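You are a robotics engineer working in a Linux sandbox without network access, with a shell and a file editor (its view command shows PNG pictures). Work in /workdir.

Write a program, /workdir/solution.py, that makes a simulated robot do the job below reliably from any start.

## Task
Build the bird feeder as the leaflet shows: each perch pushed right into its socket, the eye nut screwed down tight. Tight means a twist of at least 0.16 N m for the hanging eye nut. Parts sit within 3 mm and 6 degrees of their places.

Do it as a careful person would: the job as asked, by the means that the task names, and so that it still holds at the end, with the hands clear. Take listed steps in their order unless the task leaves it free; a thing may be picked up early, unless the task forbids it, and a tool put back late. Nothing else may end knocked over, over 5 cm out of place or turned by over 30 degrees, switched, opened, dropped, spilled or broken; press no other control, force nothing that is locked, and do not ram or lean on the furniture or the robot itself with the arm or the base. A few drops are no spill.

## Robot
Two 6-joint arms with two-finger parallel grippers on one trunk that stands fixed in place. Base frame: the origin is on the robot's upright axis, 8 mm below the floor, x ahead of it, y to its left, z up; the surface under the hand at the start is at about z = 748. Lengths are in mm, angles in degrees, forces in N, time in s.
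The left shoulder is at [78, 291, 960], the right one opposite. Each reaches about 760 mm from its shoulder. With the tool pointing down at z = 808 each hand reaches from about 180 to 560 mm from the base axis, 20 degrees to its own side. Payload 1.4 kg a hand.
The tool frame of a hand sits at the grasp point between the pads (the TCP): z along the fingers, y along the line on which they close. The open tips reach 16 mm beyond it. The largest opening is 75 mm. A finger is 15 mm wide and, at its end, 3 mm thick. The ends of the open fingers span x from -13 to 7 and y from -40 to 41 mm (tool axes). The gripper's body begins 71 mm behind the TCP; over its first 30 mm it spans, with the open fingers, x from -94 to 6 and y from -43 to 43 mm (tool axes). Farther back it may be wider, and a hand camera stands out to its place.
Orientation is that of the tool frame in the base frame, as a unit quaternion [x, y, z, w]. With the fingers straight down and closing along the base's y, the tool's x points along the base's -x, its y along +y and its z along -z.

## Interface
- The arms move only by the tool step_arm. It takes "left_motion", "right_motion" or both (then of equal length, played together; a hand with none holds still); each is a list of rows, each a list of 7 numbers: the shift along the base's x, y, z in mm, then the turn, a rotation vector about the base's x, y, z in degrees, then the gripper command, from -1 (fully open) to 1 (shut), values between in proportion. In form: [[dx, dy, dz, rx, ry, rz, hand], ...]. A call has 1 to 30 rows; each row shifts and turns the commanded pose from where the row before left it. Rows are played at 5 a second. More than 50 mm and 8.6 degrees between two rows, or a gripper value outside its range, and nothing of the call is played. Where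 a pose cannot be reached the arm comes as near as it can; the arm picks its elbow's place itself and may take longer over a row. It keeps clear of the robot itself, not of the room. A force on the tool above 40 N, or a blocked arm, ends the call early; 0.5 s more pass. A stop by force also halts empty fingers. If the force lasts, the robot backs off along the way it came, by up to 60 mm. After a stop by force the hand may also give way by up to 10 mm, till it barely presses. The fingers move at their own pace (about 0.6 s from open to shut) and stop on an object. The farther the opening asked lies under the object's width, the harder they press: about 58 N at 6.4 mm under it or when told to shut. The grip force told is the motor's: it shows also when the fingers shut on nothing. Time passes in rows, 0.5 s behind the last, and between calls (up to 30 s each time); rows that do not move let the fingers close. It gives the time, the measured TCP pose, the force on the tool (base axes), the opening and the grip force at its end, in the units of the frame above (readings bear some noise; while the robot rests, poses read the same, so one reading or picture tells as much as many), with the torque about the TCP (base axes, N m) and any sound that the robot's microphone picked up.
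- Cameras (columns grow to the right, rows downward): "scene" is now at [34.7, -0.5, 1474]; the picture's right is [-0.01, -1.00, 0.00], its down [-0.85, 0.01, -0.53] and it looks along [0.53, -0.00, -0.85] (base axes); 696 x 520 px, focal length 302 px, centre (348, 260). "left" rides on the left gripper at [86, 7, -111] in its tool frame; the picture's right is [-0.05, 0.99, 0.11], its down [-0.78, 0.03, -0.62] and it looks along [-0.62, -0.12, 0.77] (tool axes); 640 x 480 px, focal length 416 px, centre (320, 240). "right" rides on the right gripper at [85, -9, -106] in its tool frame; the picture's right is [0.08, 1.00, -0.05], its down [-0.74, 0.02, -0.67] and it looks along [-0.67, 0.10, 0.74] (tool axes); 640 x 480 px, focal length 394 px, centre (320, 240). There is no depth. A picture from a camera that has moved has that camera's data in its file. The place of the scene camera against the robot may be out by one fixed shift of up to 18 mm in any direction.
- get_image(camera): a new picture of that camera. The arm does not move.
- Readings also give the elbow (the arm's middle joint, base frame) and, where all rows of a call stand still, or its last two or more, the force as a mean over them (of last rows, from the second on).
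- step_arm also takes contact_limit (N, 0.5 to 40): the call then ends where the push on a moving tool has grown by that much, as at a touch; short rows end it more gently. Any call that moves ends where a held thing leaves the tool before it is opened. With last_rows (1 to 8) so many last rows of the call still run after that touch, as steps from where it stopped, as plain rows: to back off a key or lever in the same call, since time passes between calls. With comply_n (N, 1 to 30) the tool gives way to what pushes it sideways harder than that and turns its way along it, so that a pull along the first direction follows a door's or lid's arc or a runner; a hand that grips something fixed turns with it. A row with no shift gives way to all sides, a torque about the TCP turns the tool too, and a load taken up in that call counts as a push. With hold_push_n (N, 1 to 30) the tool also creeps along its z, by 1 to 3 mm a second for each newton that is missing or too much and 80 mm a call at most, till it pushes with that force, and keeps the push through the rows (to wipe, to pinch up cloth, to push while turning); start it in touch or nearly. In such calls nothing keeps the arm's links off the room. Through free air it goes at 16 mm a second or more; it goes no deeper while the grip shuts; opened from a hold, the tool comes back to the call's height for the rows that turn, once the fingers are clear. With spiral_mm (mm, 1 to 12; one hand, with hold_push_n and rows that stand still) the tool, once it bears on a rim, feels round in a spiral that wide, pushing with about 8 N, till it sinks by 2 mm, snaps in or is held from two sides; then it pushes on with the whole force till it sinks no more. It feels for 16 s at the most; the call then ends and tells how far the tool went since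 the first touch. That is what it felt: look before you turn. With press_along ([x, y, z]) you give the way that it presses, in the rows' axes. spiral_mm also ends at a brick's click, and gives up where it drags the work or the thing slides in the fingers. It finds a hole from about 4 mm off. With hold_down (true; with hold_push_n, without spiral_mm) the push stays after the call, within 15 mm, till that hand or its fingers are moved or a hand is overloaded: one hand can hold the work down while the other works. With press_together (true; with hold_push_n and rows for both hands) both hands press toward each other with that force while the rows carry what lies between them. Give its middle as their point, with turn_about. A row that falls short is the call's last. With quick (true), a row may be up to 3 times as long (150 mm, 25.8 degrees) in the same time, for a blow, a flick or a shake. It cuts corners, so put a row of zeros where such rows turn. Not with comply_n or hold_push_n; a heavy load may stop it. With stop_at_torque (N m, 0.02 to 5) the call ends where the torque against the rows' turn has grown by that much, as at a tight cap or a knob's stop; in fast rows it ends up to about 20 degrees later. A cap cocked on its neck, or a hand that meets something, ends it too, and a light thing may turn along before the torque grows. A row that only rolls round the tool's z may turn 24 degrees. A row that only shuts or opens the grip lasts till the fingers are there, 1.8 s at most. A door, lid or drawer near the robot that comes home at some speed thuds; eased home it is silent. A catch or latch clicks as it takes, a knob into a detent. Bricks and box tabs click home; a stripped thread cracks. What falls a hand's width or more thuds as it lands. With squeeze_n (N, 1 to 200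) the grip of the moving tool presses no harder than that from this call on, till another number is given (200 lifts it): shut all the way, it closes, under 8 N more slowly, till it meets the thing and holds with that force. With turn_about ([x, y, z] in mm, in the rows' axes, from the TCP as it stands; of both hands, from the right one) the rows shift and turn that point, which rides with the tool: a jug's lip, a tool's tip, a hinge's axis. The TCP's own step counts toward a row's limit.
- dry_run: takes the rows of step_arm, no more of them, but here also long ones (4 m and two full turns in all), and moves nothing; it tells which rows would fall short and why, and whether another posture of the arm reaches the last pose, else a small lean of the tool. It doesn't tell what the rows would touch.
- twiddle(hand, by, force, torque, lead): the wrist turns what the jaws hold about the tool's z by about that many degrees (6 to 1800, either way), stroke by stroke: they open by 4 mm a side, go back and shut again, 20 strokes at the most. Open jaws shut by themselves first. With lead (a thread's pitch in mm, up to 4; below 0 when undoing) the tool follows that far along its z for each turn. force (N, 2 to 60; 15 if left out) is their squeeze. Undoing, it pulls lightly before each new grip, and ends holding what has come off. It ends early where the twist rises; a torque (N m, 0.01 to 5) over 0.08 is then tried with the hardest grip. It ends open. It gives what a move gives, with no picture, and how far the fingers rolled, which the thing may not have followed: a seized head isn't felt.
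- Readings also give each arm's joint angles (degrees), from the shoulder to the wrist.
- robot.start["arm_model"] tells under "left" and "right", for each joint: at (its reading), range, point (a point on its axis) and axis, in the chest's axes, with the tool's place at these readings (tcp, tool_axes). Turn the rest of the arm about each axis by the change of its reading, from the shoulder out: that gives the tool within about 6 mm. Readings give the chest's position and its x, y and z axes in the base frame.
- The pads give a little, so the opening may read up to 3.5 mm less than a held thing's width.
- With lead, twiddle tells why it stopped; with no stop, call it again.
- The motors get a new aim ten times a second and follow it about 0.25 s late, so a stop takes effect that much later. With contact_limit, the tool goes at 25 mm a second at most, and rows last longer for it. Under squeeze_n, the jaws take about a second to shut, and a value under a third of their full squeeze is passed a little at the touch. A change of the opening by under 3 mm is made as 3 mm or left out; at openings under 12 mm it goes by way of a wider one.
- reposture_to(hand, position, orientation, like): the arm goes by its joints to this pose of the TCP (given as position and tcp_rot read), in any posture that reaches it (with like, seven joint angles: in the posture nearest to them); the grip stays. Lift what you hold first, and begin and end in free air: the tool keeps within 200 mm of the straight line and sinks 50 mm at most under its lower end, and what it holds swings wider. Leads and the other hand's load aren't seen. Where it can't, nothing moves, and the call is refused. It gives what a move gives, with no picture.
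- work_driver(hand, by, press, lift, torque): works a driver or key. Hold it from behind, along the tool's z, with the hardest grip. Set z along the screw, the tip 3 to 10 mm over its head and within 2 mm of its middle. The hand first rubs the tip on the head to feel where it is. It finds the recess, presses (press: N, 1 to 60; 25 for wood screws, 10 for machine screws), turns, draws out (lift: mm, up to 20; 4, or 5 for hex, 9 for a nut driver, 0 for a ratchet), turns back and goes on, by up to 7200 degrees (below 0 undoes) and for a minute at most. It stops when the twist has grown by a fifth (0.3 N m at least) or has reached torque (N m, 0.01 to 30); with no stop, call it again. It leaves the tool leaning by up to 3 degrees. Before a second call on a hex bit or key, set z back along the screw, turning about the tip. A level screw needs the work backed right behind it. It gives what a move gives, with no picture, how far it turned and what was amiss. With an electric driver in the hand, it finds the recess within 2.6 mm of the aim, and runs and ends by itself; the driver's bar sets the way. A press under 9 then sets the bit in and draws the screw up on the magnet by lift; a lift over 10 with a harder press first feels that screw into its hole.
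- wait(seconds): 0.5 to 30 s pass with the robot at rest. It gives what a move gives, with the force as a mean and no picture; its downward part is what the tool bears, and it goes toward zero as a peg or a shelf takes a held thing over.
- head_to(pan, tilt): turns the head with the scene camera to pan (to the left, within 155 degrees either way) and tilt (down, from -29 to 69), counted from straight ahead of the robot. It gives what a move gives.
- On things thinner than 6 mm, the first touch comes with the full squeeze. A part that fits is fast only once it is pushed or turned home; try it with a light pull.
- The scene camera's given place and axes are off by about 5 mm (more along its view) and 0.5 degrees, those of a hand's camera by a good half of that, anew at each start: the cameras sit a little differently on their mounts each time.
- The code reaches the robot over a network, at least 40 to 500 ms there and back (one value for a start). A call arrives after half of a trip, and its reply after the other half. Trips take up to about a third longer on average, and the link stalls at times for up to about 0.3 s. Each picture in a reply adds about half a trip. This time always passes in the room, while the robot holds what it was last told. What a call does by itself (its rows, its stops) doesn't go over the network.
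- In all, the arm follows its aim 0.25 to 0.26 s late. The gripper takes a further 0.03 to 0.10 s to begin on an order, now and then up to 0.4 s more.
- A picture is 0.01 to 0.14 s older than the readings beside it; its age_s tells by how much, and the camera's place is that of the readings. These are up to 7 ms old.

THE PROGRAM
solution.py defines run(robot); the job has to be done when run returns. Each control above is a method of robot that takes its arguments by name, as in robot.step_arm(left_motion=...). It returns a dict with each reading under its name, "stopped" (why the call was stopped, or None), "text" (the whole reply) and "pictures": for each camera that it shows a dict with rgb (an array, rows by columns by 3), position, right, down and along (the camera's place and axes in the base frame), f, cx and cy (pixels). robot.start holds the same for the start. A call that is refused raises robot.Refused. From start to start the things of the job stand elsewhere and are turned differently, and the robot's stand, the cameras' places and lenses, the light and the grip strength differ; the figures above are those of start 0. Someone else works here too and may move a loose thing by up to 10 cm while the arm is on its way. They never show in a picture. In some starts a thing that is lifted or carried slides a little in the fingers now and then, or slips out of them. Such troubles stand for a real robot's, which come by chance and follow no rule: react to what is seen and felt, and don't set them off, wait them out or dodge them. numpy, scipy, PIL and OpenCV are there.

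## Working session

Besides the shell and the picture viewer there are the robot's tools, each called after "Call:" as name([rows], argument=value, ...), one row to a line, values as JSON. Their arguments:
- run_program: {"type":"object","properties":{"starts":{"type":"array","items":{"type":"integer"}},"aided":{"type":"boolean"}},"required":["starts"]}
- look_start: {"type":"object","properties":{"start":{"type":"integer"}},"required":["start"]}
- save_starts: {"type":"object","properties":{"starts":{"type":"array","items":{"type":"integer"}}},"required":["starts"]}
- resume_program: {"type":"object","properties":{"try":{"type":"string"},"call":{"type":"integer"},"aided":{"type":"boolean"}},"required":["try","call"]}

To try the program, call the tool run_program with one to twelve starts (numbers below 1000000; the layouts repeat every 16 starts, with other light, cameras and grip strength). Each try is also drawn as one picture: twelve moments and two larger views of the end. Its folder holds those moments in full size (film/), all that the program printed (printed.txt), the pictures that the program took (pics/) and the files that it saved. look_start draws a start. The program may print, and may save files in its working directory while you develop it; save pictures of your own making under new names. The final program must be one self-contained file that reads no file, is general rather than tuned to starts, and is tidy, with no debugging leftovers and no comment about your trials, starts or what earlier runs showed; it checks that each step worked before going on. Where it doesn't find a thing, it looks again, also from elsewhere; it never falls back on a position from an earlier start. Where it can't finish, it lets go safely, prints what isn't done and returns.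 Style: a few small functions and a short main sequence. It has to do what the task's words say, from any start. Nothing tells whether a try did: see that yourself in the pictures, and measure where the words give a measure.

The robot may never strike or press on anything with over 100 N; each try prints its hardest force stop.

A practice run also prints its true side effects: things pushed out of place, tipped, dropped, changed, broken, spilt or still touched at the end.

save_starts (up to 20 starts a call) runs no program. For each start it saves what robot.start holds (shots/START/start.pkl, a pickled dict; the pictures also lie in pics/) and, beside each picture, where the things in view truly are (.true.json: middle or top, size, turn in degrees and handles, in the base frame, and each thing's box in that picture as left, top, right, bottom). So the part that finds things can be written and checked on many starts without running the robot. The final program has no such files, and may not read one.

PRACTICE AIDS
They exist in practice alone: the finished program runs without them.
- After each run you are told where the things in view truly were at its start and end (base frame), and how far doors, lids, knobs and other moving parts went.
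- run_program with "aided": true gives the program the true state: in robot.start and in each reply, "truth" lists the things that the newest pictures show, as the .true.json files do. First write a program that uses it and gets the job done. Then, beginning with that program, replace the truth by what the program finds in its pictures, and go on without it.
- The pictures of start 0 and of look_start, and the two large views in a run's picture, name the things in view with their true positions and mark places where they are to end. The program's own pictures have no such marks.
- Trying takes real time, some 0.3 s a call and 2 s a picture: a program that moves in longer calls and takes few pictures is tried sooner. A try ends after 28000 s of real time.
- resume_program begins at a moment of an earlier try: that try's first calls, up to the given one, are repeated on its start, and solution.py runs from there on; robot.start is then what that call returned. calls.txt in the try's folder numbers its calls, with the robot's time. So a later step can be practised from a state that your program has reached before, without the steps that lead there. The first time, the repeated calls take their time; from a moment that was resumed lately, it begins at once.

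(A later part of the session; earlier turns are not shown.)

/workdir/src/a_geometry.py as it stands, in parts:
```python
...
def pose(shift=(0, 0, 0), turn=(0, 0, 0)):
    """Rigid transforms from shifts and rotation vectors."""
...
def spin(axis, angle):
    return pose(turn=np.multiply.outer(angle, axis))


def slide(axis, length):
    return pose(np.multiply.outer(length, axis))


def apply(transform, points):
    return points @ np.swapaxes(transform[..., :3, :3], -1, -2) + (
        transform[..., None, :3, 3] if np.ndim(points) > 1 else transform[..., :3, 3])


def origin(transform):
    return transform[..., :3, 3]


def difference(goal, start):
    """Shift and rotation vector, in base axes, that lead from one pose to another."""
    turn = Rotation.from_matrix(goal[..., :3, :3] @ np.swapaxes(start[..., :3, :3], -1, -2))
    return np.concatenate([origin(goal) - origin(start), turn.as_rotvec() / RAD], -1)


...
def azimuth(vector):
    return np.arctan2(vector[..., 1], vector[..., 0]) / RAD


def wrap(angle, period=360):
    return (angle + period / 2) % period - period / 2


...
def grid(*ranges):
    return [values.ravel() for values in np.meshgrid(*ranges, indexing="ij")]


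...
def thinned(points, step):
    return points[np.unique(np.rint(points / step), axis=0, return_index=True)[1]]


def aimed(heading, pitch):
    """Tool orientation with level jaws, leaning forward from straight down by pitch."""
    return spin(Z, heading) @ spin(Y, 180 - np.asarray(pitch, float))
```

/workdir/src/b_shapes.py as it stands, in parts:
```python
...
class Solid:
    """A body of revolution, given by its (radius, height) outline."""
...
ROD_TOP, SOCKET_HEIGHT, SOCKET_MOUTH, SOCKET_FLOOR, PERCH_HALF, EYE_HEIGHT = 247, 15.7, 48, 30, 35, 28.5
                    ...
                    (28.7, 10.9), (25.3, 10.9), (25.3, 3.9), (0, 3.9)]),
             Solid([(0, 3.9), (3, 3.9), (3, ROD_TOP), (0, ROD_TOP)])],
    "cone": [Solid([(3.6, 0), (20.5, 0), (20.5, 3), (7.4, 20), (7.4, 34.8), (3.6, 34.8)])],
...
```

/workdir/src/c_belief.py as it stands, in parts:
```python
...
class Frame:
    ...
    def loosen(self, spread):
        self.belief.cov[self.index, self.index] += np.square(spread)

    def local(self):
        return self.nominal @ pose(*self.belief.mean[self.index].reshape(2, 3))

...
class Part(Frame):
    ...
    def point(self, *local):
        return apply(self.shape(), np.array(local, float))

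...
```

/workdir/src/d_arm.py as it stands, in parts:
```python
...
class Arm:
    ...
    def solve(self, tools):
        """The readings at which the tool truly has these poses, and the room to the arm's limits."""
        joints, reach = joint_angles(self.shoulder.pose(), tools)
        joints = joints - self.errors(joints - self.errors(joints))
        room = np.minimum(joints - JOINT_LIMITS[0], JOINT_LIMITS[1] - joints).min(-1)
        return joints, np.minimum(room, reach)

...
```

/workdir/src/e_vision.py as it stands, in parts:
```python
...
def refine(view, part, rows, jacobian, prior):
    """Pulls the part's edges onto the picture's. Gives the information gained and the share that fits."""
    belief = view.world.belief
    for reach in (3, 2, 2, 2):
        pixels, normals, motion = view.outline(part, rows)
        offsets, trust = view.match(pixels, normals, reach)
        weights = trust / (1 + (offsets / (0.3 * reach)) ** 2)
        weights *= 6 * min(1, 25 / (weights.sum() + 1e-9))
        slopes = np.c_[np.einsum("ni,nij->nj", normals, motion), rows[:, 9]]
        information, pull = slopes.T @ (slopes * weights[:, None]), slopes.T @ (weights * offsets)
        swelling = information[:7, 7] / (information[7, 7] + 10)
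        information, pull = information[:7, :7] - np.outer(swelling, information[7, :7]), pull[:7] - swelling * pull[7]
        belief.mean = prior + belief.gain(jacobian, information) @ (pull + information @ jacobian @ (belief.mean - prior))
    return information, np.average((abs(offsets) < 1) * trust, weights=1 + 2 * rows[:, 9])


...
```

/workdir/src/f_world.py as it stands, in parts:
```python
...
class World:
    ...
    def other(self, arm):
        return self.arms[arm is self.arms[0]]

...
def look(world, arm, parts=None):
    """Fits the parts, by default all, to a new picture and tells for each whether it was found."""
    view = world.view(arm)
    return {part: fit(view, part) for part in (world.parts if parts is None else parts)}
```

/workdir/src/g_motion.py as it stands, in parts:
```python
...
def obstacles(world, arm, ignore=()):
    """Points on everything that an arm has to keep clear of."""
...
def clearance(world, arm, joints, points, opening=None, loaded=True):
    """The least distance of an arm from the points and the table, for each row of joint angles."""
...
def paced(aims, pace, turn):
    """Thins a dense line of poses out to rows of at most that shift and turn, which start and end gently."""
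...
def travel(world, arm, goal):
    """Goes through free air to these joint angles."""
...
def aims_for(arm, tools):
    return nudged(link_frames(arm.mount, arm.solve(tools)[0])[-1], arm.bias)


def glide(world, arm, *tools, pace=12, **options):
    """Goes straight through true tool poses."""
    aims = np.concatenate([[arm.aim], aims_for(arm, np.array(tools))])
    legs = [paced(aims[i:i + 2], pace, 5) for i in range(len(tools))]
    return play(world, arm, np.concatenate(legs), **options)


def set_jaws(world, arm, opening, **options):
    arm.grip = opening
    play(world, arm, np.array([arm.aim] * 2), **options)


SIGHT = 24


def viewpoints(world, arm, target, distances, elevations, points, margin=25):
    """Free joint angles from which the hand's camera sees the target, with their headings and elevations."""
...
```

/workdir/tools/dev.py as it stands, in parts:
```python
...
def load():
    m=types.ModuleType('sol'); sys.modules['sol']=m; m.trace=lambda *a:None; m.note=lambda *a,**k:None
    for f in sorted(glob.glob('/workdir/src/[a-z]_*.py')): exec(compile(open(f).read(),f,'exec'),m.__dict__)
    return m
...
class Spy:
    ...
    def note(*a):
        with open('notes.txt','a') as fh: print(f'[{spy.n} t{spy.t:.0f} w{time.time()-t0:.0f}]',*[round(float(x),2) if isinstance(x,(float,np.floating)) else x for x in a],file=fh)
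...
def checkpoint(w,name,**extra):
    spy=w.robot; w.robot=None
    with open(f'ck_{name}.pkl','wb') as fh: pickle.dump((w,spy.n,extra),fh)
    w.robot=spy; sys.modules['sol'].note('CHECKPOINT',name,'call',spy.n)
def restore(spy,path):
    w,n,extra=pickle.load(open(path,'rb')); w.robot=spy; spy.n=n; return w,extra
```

View /workdir/tmp/m.png

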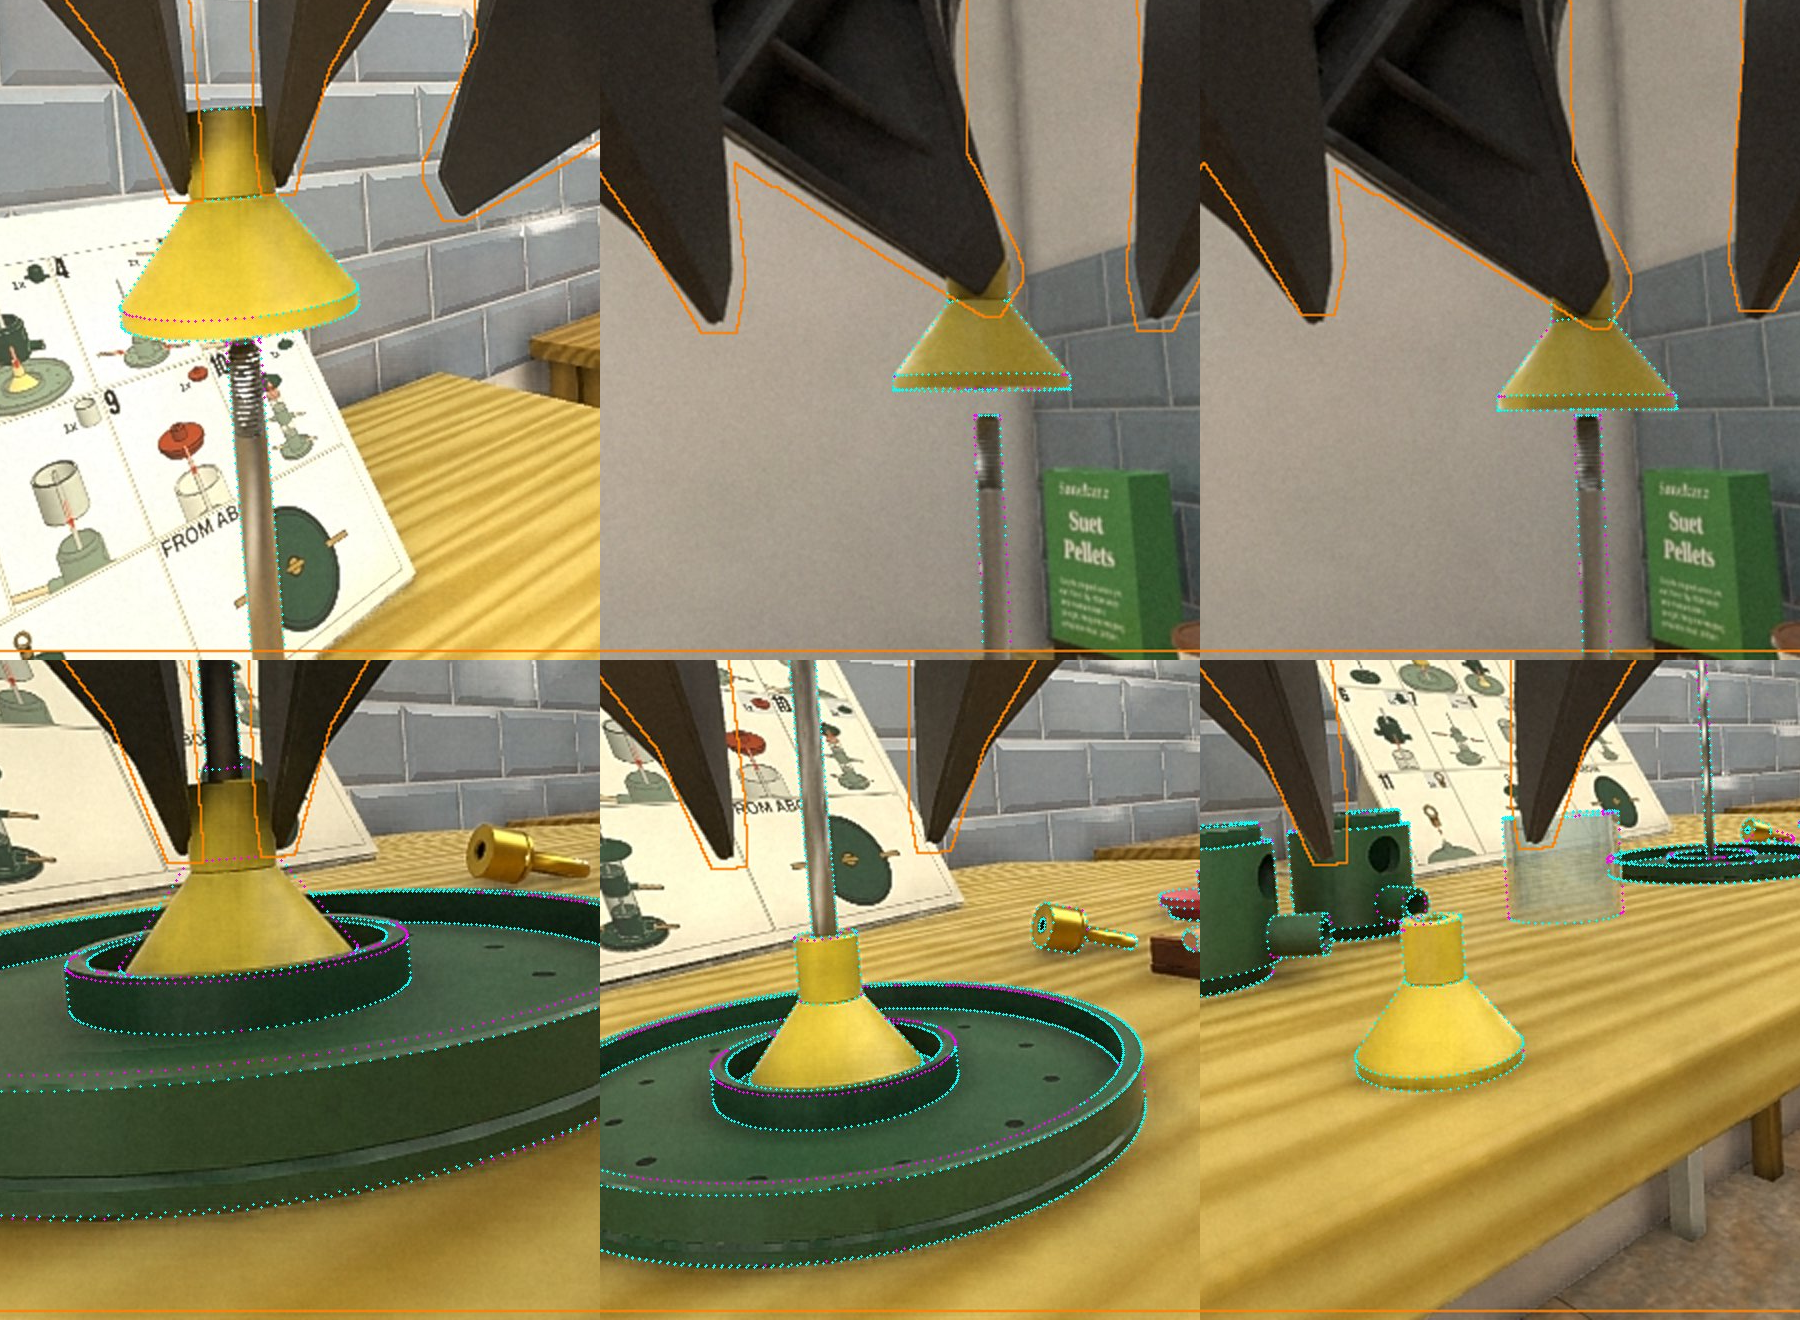

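```bash
cd /workdir/src && python - <<'EOF'
s=open('b_shapes.py').read()
s=s.replace("Solid([(0, 3.9), (3, 3.9), (3, ROD_TOP), (0, ROD_TOP)])","Solid([(0, 3.9), (3, 3.9), (3, 229), (2.7, 229.5), (2.7, ROD_TOP), (0, ROD_TOP)])")
open('b_shapes.py','w').write(s)
s=open('e_vision.py').read()
s=s.replace("""    return information, np.average((abs(offsets) < 1) * trust, weights=1 + 2 * rows[:, 9])""","""    return information, np.average((abs(offsets) < 1) * trust, weights=(1 + 2 * rows[:, 9]) * (0.5 + trust))""")
open('e_vision.py','w').write(s)
s=open('g_motion.py').read()
s=s.replace('''def glide(world, arm, *tools, pace=12, **options):
    """Goes straight through true tool poses."""
    aims = np.concatenate([[arm.aim], aims_for(arm, np.array(tools))])
    legs = [paced(aims[i:i + 2], pace, 5) for i in range(len(tools))]
''','''def glide(world, arm, *tools, pace=12, **options):
    """Goes straight through true tool poses, at one pace (mm a row) or at one for each leg."""
    aims = np.concatenate([[arm.aim], aims_for(arm, np.array(tools))])
    legs = [paced(aims[i:i + 2], step, 5) for i, step in enumerate(np.broadcast_to(pace, len(tools)))]
''')
s+='''def body_cloud(arm, tools):
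    """Points on the arm for each of the tool poses."""
    pieces = arm.pieces(arm.solve(np.array(tools))[0], WIDE_OPEN)
    return thinned(np.vstack([apply(frames, hull.cloud).reshape(-1, 3) for hull, frames in pieces]), 20)


def ease(world, arm, stages, points, opening, loaded=False):
    """How roomy each candidate is through all its stages (tool poses): above zero it can be done."""
    joints, room = zip(*(arm.solve(tools) for tools in stages))
    score = np.minimum(np.min(room, 0) - 3, 12)
    for stage in joints:
        good = score > 0
        if good.any():
            score[good] = np.minimum(score[good], clearance(world, arm, stage[good], points, opening, loaded))
    return score + 0.02 * np.minimum(np.min(room, 0), 40) * (score > 0)


def stand_by(world, arm, target, plans):
    """Takes the idle arm out of the way of the other's planned poses, to where it sees the target from the side."""
    worker = world.other(arm)
    points = np.vstack([obstacles(world, arm), body_cloud(worker, plans)])
    joints, heading, distance, elevation = viewpoints(world, arm, target, (200, 250, 310, 390), (5, 20, 35), points)
    across = abs(np.sin((heading - azimuth(plans[-1][:3, 2])) * RAD))
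    for i in np.argsort(-across / distance * (1 - abs(elevation - 15) / 200))[:3]:
        try:
            return travel(world, arm, joints[i])
        except Trouble:
            continue
    travel(world, arm, PARKED * (1 if arm.name == "left" else -1, 1, 1, 1, 1, 1))


'''
s=s.replace("SIGHT = 24\n","SIGHT = 24\nPARKED = np.array([40, -25, 115, 55, 0, 0])\n")
open('g_motion.py','w').write(s)
EOF
cat > h_handling.py <<'EOF'
# ---------------------------------------------------------------- taking and placing parts

TIP = np.array([5, 0, 16])
HEADINGS, PITCHES = np.arange(-180, 180, 10), np.array([35, 42, 48, 52, 55, 58, 62])
# For upright parts: height of the fingertips, how far they reach past the axis, width between the jaws.
GRIPS = {"cone": (20.5, 6, 15), "ring": (30, 9, 58), "tube": (28, 9, 58), "lid": (13.5, 5, 18), "roof": (23, 6, 23)}
IN_HAND = (2, 2, 2, 3, 3, 3)
NUDGE = (1.5, 1.5, 0, 0, 0, 0)


def backed(tools, length):
    return tools @ slide(Z, -length)


def raised(tools, height):
    return slide(Z, height) @ tools


def upright_grips(world, kind, heading, pitch):
    """Tool poses in the frame of an upright part."""
    height, beyond, _ = GRIPS[kind]
    return spin(Z, heading) @ pose((beyond, 0, height * world.scale)) @ aimed(0, pitch) @ pose(-TIP)


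def open_width(part):
    return min(GRIPS[part.kind][2] + 20, WIDE_OPEN)


def grasp(world, arm, part, grip, opening, squeeze):
    """Takes hold of a part; grip is the tool's pose in the part's frame."""
    def goal():
        return part.pose() @ grip

    arm.grip = opening
    travel(world, arm, arm.solve(backed(goal(), 70))[0])
    look(world, arm)
    glide(world, arm, backed(goal(), 25))
    look(world, arm, [part])
    arm.bias += 0.6 * difference(backed(goal(), 25), arm.pose())
    glide(world, arm, goal(), pace=6)
    note("grasp err", difference(goal(), arm.pose()))
    set_jaws(world, arm, 0, squeeze_n=squeeze)
    note("grip", arm.opening, difference(goal(), arm.pose()))
    part.put(arm, part.pose(), IN_HAND)
    arm.load = part


def lift(world, arm, height=45):
    glide(world, arm, raised(arm.pose(), height))
    found = look(world, arm, [arm.load])
    note("in hand", found[arm.load], difference(arm.load.pose(), arm.pose() @ arm.load.nominal))


def release(world, arm, opening, parent, place, spread):
    """Lets go of the load, which is then at about this place, and backs away."""
    set_jaws(world, arm, opening)
    arm.load.put(parent, place, spread)
    arm.load = None
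    glide(world, arm, backed(arm.pose(), 70))


def watch(world, arm, parts):
    """Looks at the work with both hands."""
    arm.load.loosen(np.array(IN_HAND) / 5)
    return [look(world, eye, parts) for eye in (arm, world.other(arm))]


def line_up(world, arm, place, lead, way, tolerance, parts):
    """Brings the load to place(), arriving along way, until its lead point is truly on that line."""
    for attempt in range(10):
        goal = place() @ inv(arm.load.local())
        glide(world, arm, slide(way, -20) @ goal, goal, pace=(10, 3))
        watch(world, arm, parts)
        miss = apply(place(), lead) - apply(arm.load.pose(), lead)
        miss -= way * (miss @ way)
        lag = difference(goal, arm.pose())
        note("line up", miss, lag)
        if norm(miss) < tolerance * (1 + attempt / 12):
            return True
        lag[:3] -= way * (lag[:3] @ way)
        arm.bias += (0.5 if attempt else 0.8) * lag
    return False


EOF
cat > i_stack.py <<'EOF'
# ---------------------------------------------------------------- the stack on the rod

# Height of each part's foot over that of the part below, and of the bore's lower end over its own foot.
STEPS = {"base": 3.9, "ring": 50.8, "tube": 42.9, "lid": 3.8}
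BORES = {"cone": 0, "lid": 0, "roof": 19.9}


def seat_height(world, kind):
    below = [part.kind for part in world.stack if part.kind != "cone"]
    return (sum(STEPS[name] for name in below) + (0.3 if "ring" in below + [kind] else 0) - 0.6 * (kind == "lid")) * world.scale


def on_rod(world, height, yaw):
    return pose(origin(world.stack[0].pose()) + height * Z, np.multiply.outer(yaw, Z))


def rod_stages(world, kind, yaw, grips):
    """Tool poses that bring a part from over the rod down to its seat."""
    heights = np.linspace(ROD_TOP * world.scale + 28 - BORES.get(kind, 0), seat_height(world, kind), 4)
    stages = [on_rod(world, height, yaw) @ grips for height in heights]
    return stages + [backed(stages[-1], 70)]


def plan_stacking(world, part, yaw):
    """The best arm, grip and final yaw for taking a part straight to the rod."""
    heading, pitch = grid(HEADINGS, PITCHES)
    grips = upright_grips(world, part.kind, heading, pitch)
    tools, best = part.pose() @ grips, (0, None, None, None)
    for arm in world.arms:
        points = obstacles(world, arm, [part, world.other(arm)])
        taking = ease(world, arm, [tools, backed(tools, 70), raised(tools, 45)], points, open_width(part))
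        placing = ease(world, arm, rod_stages(world, part.kind, yaw, grips), points, open_width(part))
        if part.kind == "ring":
            taking[abs(wrap(heading, 180)) > 60] = -1
        taking, placing = (score.reshape(len(HEADINGS), -1) for score in (taking, placing))
        for shift in (0, len(HEADINGS) // 2) if part.kind == "ring" else range(len(HEADINGS)):
            placed = np.roll(placing, -shift, 0)
            score = (np.minimum(taking, placed) + 0.1 * (taking + placed) * (np.minimum(taking, placed) > 0)).ravel()
            if score.max() > best[0]:
                best = score.max(), arm, grips[score.argmax()], yaw + 10 * shift
    return best


def stack(world, part, yaw):
    base, below = world.stack[0], world.stack[-1]
    score, arm, grip, yaw = plan_stacking(world, part, yaw)
    note("plan", part.kind, score, arm.name, yaw, azimuth((part.pose() @ grip)[:3, 2]), np.arccos(-grip[2, 2]) / RAD)
    seat, bore = seat_height(world, part.kind), BORES.get(part.kind)
    stages = rod_stages(world, part.kind, yaw, grip)
    focus = base.point(0, 0, ROD_TOP - 10) if part.kind in BORES else origin(on_rod(world, seat + 15, 0))
    stand_by(world, world.other(arm), focus, [part.pose() @ grip, backed(part.pose() @ grip, 70)] + stages)
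    grasp(world, arm, part, grip, open_width(part), 25)
    lift(world, arm)
    travel(world, arm, arm.solve(rod_stages(world, part.kind, yaw, inv(part.local()))[0])[0])
    if part.kind in BORES:
        line_up(world, arm, lambda: on_rod(world, (ROD_TOP - bore) * world.scale + 5, yaw), bore * Z, -Z, 0.55, [base, part])
        glide(world, arm, on_rod(world, (ROD_TOP - bore) * world.scale - 8, yaw) @ inv(part.local()), pace=2)
        base.loosen(np.array(NUDGE) / 2)
        watch(world, arm, [base, part])
        note("threaded", origin(part.pose()) - base.point(0, 0, ROD_TOP - bore), world.robot.last[arm.name + "_contact_force"])
    else:
        glide(world, arm, on_rod(world, seat + 45, yaw) @ inv(part.local()), pace=15)
        line_up(world, arm, lambda: on_rod(world, seat + 12, yaw), 0 * Z, -Z, 0.9, [base, below, part])
    for dz in (6, 0, -3):
        glide(world, arm, on_rod(world, seat + dz, yaw) @ inv(part.local()), pace=8 if dz > 0 else 2)
        base.loosen(np.array(NUDGE) / 2); part.loosen((.5,.5,1.5,1,1,1))
        watch(world, arm, [base, below, part])
        note("seat", dz, origin(part.pose()) - origin(on_rod(world, seat, 0)), part.pose()[:3, 2], world.robot.last[arm.name + "_contact_force"], world.robot.last["text"][-80:])
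    release(world, arm, open_width(part), base, on_rod(world, seat, yaw), (0.3, 0.3, 2, 1, 1, 3))
    base.loosen(NUDGE)
    world.stack.append(part)
    look(world, arm, world.stack), look(world, world.other(arm), world.stack)
    note("placed", difference(part.pose(), on_rod(world, seat, yaw)))


EOF
cat > ../exp.py <<'EOF'
import sys
def experiment(robot):
    w,_=dev.restore(robot,'/workdir/runs/012_start3/ck_done.pkl')
    L,R=w.arms; base=w.all('base')[0]; cone=w.all('cone')[0]; w.stack=[base,cone]
    A=np.mean([azimuth(origin(base.pose())-origin(a.mount)) for a in w.arms])+90
    note('A',A)
    stack(w,w.all('ring')[0],A); dev.checkpoint(w,'ring1',A=A)
    stack(w,w.all('tube')[0],A); dev.checkpoint(w,'tube1',A=A)
    stack(w,w.all('ring')[1],A); dev.checkpoint(w,'ring2',A=A)
    stack(w,w.all('tube')[1],A); dev.checkpoint(w,'tube2',A=A)
    stack(w,w.all('lid')[0],A); dev.checkpoint(w,'lid',A=A)
    stack(w,w.all('roof')[0],A); dev.checkpoint(w,'roof',A=A)
EOF
cd /workdir
```

```text
(no output)
```

Call:
resume_program(try="012_start3", call=63)

```text
start 3: the program ran to its end; ended at 343 s after 221 calls; force stops 0; side effects: none; picture: runs/013_start3/film.png
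truly, at the start (base frame, mm): feeder base middle [528.0, 56.0, 877.0], turned 102.0 degrees; seed cone middle [348.0, 401.0, 766.0], turned 148.0 degrees; port ring middle [538.0, 329.0, 778.0], turned 7.0 degrees; wooden perch middle [415.0, -125.0, 763.0], turned -93.0 degrees; wooden perch middle [452.0, -127.0, 763.0], turned 87.0 degrees; seed tube middle [483.0, 235.0, 774.0], turned 26.0 degrees; port ring middle [490.0, 419.0, 778.0], turned 49.0 degrees; wooden perch middle [489.0, -129.0, 763.0], turned -93.0 degrees; wooden perch middle [527.0, -131.0, 763.0], turned -91.0 degrees; seed tube middle [445.0, 526.0, 774.0], turned -17.0 degrees; tube lid middle [607.0, -241.0, 760.0], turned -165.0 degrees; rain roof middle [435.0, -279.0, 767.0], turned 172.0 degrees; hanging eye nut middle [601.0, -124.0, 756.0], turned -21.0 degrees; perch rest middle [471.0, -128.0, 755.0], turned -93.0 degrees
truly, at the end (base frame, mm): feeder base middle [531.0, 53.0, 877.0], turned 102.0 degrees; port ring middle [532.0, 53.0, 783.0], turned -85.0 degrees; wooden perch middle [415.0, -125.0, 763.0], turned -93.0 degrees; wooden perch middle [452.0, -127.0, 763.0], turned 87.0 degrees; seed tube middle [532.0, 53.0, 833.0], turned 14.0 degrees; port ring middle [532.0, 53.0, 882.0], turned -85.0 degrees; wooden perch middle [489.0, -129.0, 763.0], turned -93.0 degrees; wooden perch middle [527.0, -131.0, 763.0], turned -91.0 degrees; seed tube middle [531.0, 53.0, 931.0], turned -150.0 degrees; rain roof middle [532.0, 53.0, 974.0], turned -153.0 degrees; hanging eye nut middle [601.0, -124.0, 756.0], turned -21.0 degrees; perch rest middle [471.0, -128.0, 755.0], turned -93.0 degrees; leaflet middle [832.0, 17.0, 880.0], turned -78.0 degrees
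```

```bash
cd /workdir; cat runs/013_start3/notes.txt | cut -c1-220 | grep -v ' look '
```

```text
[63 t0 w0] A 94.83
[63 t0 w0] plan ring 10.11 left 274.83 37.27 58.0
[69 t89 w9] grasp err [ 1.51  0.21 -0.06 -0.16 -0.24 -0.1 ]
[70 t91 w11] grip 60.2 [-1.05  0.12 -1.14 -0.25  0.15  0.03]
[72 t93 w13] in hand True [ 0.65 -0.14  0.01 -0.21  0.28 -0.19]
[77 t104 w28] line up [ 3.04 -3.28  0.  ] [ 2.04 -2.48  4.14 -0.85 -1.08 -0.39]
[80 t107 w34] line up [ 1.01 -1.07  0.  ] [ 0.3  -0.45  5.74 -0.23 -0.36 -0.15]
[83 t111 w39] line up [ 0.71 -0.41  0.  ] [ 0.31  0.18  6.74 -0.37 -0.21 -0.04]
[86 t112 w42] seat 6 [-0.37  0.12  0.77] [ 0.01 -0.01  1.  ] [-0.7, -0.4, 1.7]  [[1.0, 0.0, 0.0], [0.0, 1.0, 0.0], [0.0, 0.0, 1.0]]
head pan, tilt: [2.9, 48.3]
[89 t114 w47] seat 0 [ 0.25 -0.3   0.65] [ 0.01 -0.01  1.  ] [-4.0, 2.1, 3.9] .0001], [0.0, 1.0, -0.0001], [-0.0001, 0.0001, 1.0]]
head pan, tilt: [2.9, 48.3]
[92 t116 w51] seat -3 [ 0.18 -0.23  0.53] [ 0.01 -0.01  1.  ] [-1.1, 1.4, 4.2] .0001], [0.0, 1.0, -0.0001], [-0.0001, 0.0001, 1.0]]
head pan, tilt: [2.9, 48.3]
[96 t120 w55] placed [ 0.16 -0.17  0.61  0.28  0.54 -0.34]
[96 t120 w55] CHECKPOINT ring1 call 96
[96 t120 w55] plan tube 11.76 right 374.83 45.99 58.0
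[102 t131 w63] grasp err [ 2.08 -1.24 -2.65  0.03  0.36 -0.15]
[103 t132 w65] grip 59.0 [ 1.86 -2.19 -2.84 -0.03  0.4  -0.35]
[105 t134 w68] in hand True [-1.26  2.82 -0.06  0.45 -0.78 -1.7 ]
[110 t145 w82] line up [1.41 1.35 0.  ] [ 0.95  1.25 -3.79  0.02 -0.13  0.27]
[113 t148 w87] line up [-0.36 -0.38  0.  ] [-0.4  -0.43 -4.97  0.04  0.08 -0.07]
[116 t149 w90] seat 6 [ 0.67 -0.2   8.91] [0.02 0.01 1.  ] [-1.8, -2.3, 2.4]  [[1.0, 0.0, 0.0], [0.0, 1.0, 0.0], [0.0, 0.0, 1.0]]
head pan, tilt: [2.9, 48.3]
[119 t151 w93] seat 0 [ 0.49 -0.59  4.25] [0. 0. 1.] [-0.9, -0.2, 2.2]  [[1.0, 0.0, 0.0], [0.0, 1.0, 0.0], [0.0, 0.0, 1.0]]
head pan, tilt: [2.9, 48.3]
[122 t153 w96] seat -3 [ 1.02 -0.17  1.45] [-0. -0.  1.] [-0.9, -1.4, 1.5]  [[1.0, 0.0, 0.0], [0.0, 1.0, 0.0], [0.0, 0.0, 1.0]]
head pan, tilt: [2.9, 48.3]
[126 t156 w99] placed [ 0.03 -0.05  3.15 -1.95  3.35 -0.27]
[126 t156 w99] CHECKPOINT tube1 call 126
[126 t156 w99] plan ring 14.58 left 274.83 88.81 58.0
[132 t166 w107] grasp err [-3.25 -0.01 -2.42  0.13  0.49 -0.04]
[133 t168 w109] grip 59.8 [-2.15 -0.6  -1.44 -0.1   0.19  0.16]
[135 t170 w112] in hand True [ 1.97  0.01 -0.34 -0.54 -0.   -0.96]
[140 t180 w128] line up [ 2.72 -1.87  0.  ] [ 0.34 -0.31  0.96 -0.47 -0.67 -0.29]
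[143 t184 w136] line up [-0.34 -2.04  0.  ] [-0.76 -1.66  3.59 -0.41 -0.22  0.14]
[146 t187 w147] line up [ 1.63 -0.71  0.  ] [ 1.34 -0.67  5.49 -0.16 -0.37  0.37]
[149 t191 w158] line up [ 1.81 -1.27  0.  ] [ 1.22 -0.91  7.97 -0.47 -0.66  0.09]
[152 t194 w168] line up [ 1.7  -0.71  0.  ] [ 1.33 -0.49  8.56 -0.21 -0.31 -0.02]
[155 t197 w176] line up [ 1.05 -0.4   0.  ] [ 1.09 -0.25  9.2  -0.22 -0.06 -0.05]
[158 t199 w182] seat 6 [ 0.58 -0.68  2.73] [ 0. -0.  1.] [-0.4, 0.3, 1.1]  [[1.0, 0.0, 0.0], [0.0, 1.0, 0.0], [0.0, 0.0, 1.0]]
head pan, tilt: [2.9, 48.3]
[161 t201 w190] seat 0 [ 1.7  -1.63  2.52] [ 0.01 -0.01  1.  ] [-2.9, -0.3, 3.1]  [[1.0, 0.0, 0.0], [0.0, 1.0, 0.0], [0.0, 0.0, 1.0]]
head pan, tilt: [2.9, 48.3]
[164 t203 w197] seat -3 [ 2.63 -2.46  2.58] [ 0.02 -0.01  1.  ] [-1.2, 1.1, 4.1]  0.0, 0.0001], [0.0, 1.0, 0.0], [-0.0001, 0.0, 1.0]]
head pan, tilt: [2.9, 48.3]
[168 t207 w205] placed [-0.32  0.64  1.49 -0.03  0.21  0.04]
[168 t207 w205] CHECKPOINT ring2 call 168
[168 t207 w205] plan tube 15.36 left 204.83 73.0 58.0
[174 t219 w214] grasp err [ 0.15  2.01  0.36 -0.13  0.05  0.02]
[175 t221 w216] grip 59.0 [-1.53  1.22 -0.13 -0.1   0.05 -0.04]
[177 t222 w219] in hand True [ 0.91 -1.05  0.25  0.37  0.04 -5.44]
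[182 t232 w231] line up [-4.74 -1.13  0.  ] [-4.19 -1.5  -2.69 -0.04  0.46 -0.6 ]
[185 t236 w236] line up [0.11 0.03 0.  ] [-0.3   0.25  2.31 -0.18 -0.55  0.03]
[188 t237 w239] seat 6 [-0.65 -0.17  5.67] [ 0.01 -0.    1.  ] [0.8, 0.5, 1.2]  [[1.0, 0.0, 0.0], [0.0, 1.0, 0.0], [0.0, 0.0, 1.0]]
head pan, tilt: [2.9, 48.3]
[191 t239 w244] seat 0 [ 0.11 -0.35  2.1 ] [0. 0. 1.] [-0.8, -0.1, 1.8]  [[1.0, 0.0, 0.0], [0.0, 1.0, 0.0], [0.0, 0.0, 1.0]]
head pan, tilt: [2.9, 48.3]
[194 t241 w252] seat -3 [ 1.1  -0.9   1.87] [0. 0. 1.] [0.3, 0.3, 1.8]  [[1.0, 0.0, 0.0], [0.0, 1.0, 0.0], [0.0, 0.0, 1.0]]
head pan, tilt: [2.9, 48.3]
[198 t244 w257] placed [ 0.58  0.01  2.2   0.17 -0.01  0.72]
[198 t244 w257] CHECKPOINT tube2 call 198
[198 t244 w257] plan lid 8.66 right 164.83 55.0 52.0
[204 t253 w263] grasp err [ 0.88  0.75 -1.75 -0.03  0.04 -0.02]
[205 t255 w265] grip 16.8 [-1.89  0.71 -2.46  0.18  0.47 -0.09]
[207 t256 w267] in hand True [ 2.23 -0.36 -0.17 -0.58 -0.07  0.06]
[211 t263 w277] line up [0.35 0.82 0.  ] [-0.37  0.33  8.62  0.16 -0.83  0.04]
[214 t266 w284] line up [-0.93  1.12  0.  ] [-0.95  1.09  7.4   0.11 -0.1  -0.2 ]
[217 t269 w290] line up [0.27 1.6  0.  ] [ 0.02  1.37  6.68  0.33 -0.34 -0.09]
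[220 t273 w297] line up [0.91 1.19 0.  ] [ 0.83  1.    6.9   0.43 -0.24 -0.09]
[223 t276 w303] line up [0.57 0.75 0.  ] [ 0.51  0.63  8.29  0.2  -0.17  0.18]
[226 t279 w308] line up [1.36 0.87 0.  ] [ 1.25  0.69  6.91  0.24 -0.02  0.04]
[229 t282 w313] line up [1.31 0.86 0.  ] [1.43 0.8  7.02 0.12 0.25 0.01]
[232 t285 w318] line up [1.16 0.66 0.  ] [ 1.17  0.61  4.57  0.11  0.18 -0.05]
[235 t289 w322] line up [ 0.45 -0.38  0.  ] [ 0.45 -0.37  3.61 -0.17  0.09  0.14]
[238 t291 w326] threaded [ -1.07   0.21 -15.31] [4.4, 3.8, 1.5]
[241 t294 w333] seat 6 [-0.37  0.02  2.26] [-0.   -0.01  1.  ] [4.0, 2.9, 0.3]  [[1.0, 0.0, 0.0], [0.0, 1.0, 0.0], [0.0, 0.0, 1.0]]
head pan, tilt: [2.9, 48.3]
[244 t295 w340] seat 0 [0.61 0.82 1.08] [-0.01 -0.01  1.  ] [1.8, 2.4, 1.3]  [[1.0, 0.0, 0.0], [0.0, 1.0, 0.0], [0.0, 0.0, 1.0]]
head pan, tilt: [2.9, 48.3]
[247 t297 w346] seat -3 [1.33 0.51 2.  ] [-0.02 -0.02  1.  ] [-0.4, -0.6, -0.4]  [[1.0, 0.0, 0.0], [0.0, 1.0, 0.0], [0.0, 0.0, 1.0]]
head pan, tilt: [2.9, 48.3]
[251 t300 w351] placed [ 0.53  0.02  1.75 -0.02 -0.03  0.14]
[251 t300 w351] CHECKPOINT lid call 251
[251 t300 w352] plan roof 14.95 left 214.83 -58.0 55.0
[257 t312 w361] grasp err [-2.74  0.99 -2.08  0.16  0.4  -0.04]
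[258 t314 w363] grip 22.0 [-2.92  1.77 -2.25  0.3   0.36 -0.03]
[260 t316 w366] in hand True [ 1.62  0.69  0.91 -4.67 -3.13  3.05]
[265 t328 w384] line up [-0.19 -0.7   0.  ] [ 0.86  0.2  10.72 -1.12 -1.59  0.46]
[268 t331 w392] line up [-0.45 -0.29  0.  ] [ 0.16 -0.98 14.06 -0.17 -0.66  0.17]
[271 t334 w401] threaded [  0.65  -0.24 -19.97] [4.1, -1.6, 1.2]
[274 t335 w407] seat 6 [ 3.25 -1.21  5.09] [-0.02  0.01  1.  ] [2.7, -1.5, 4.1]  0.0, 0.0002], [0.0, 1.0, 0.0], [-0.0002, 0.0, 1.0]]
head pan, tilt: [2.9, 48.3]
[277 t337 w414] seat 0 [ 3.01 -1.15  4.26] [-0.02  0.02  1.  ] [0.7, -1.0, 4.2]  0.0, 0.0001], [0.0, 1.0, 0.0], [-0.0001, 0.0, 1.0]]
head pan, tilt: [2.9, 48.3]
[280 t339 w419] seat -3 [ 2.67 -1.09  4.19] [-0.02  0.02  1.  ] [-0.3, -0.4, 5.5]  0.0, 0.0002], [0.0, 1.0, 0.0], [-0.0002, 0.0, 1.0]]
head pan, tilt: [2.9, 48.3]
[284 t343 w426] placed [ 0.07  0.02  4.13 -0.11  0.07 -0.78]
[284 t343 w426] CHECKPOINT roof call 284
```

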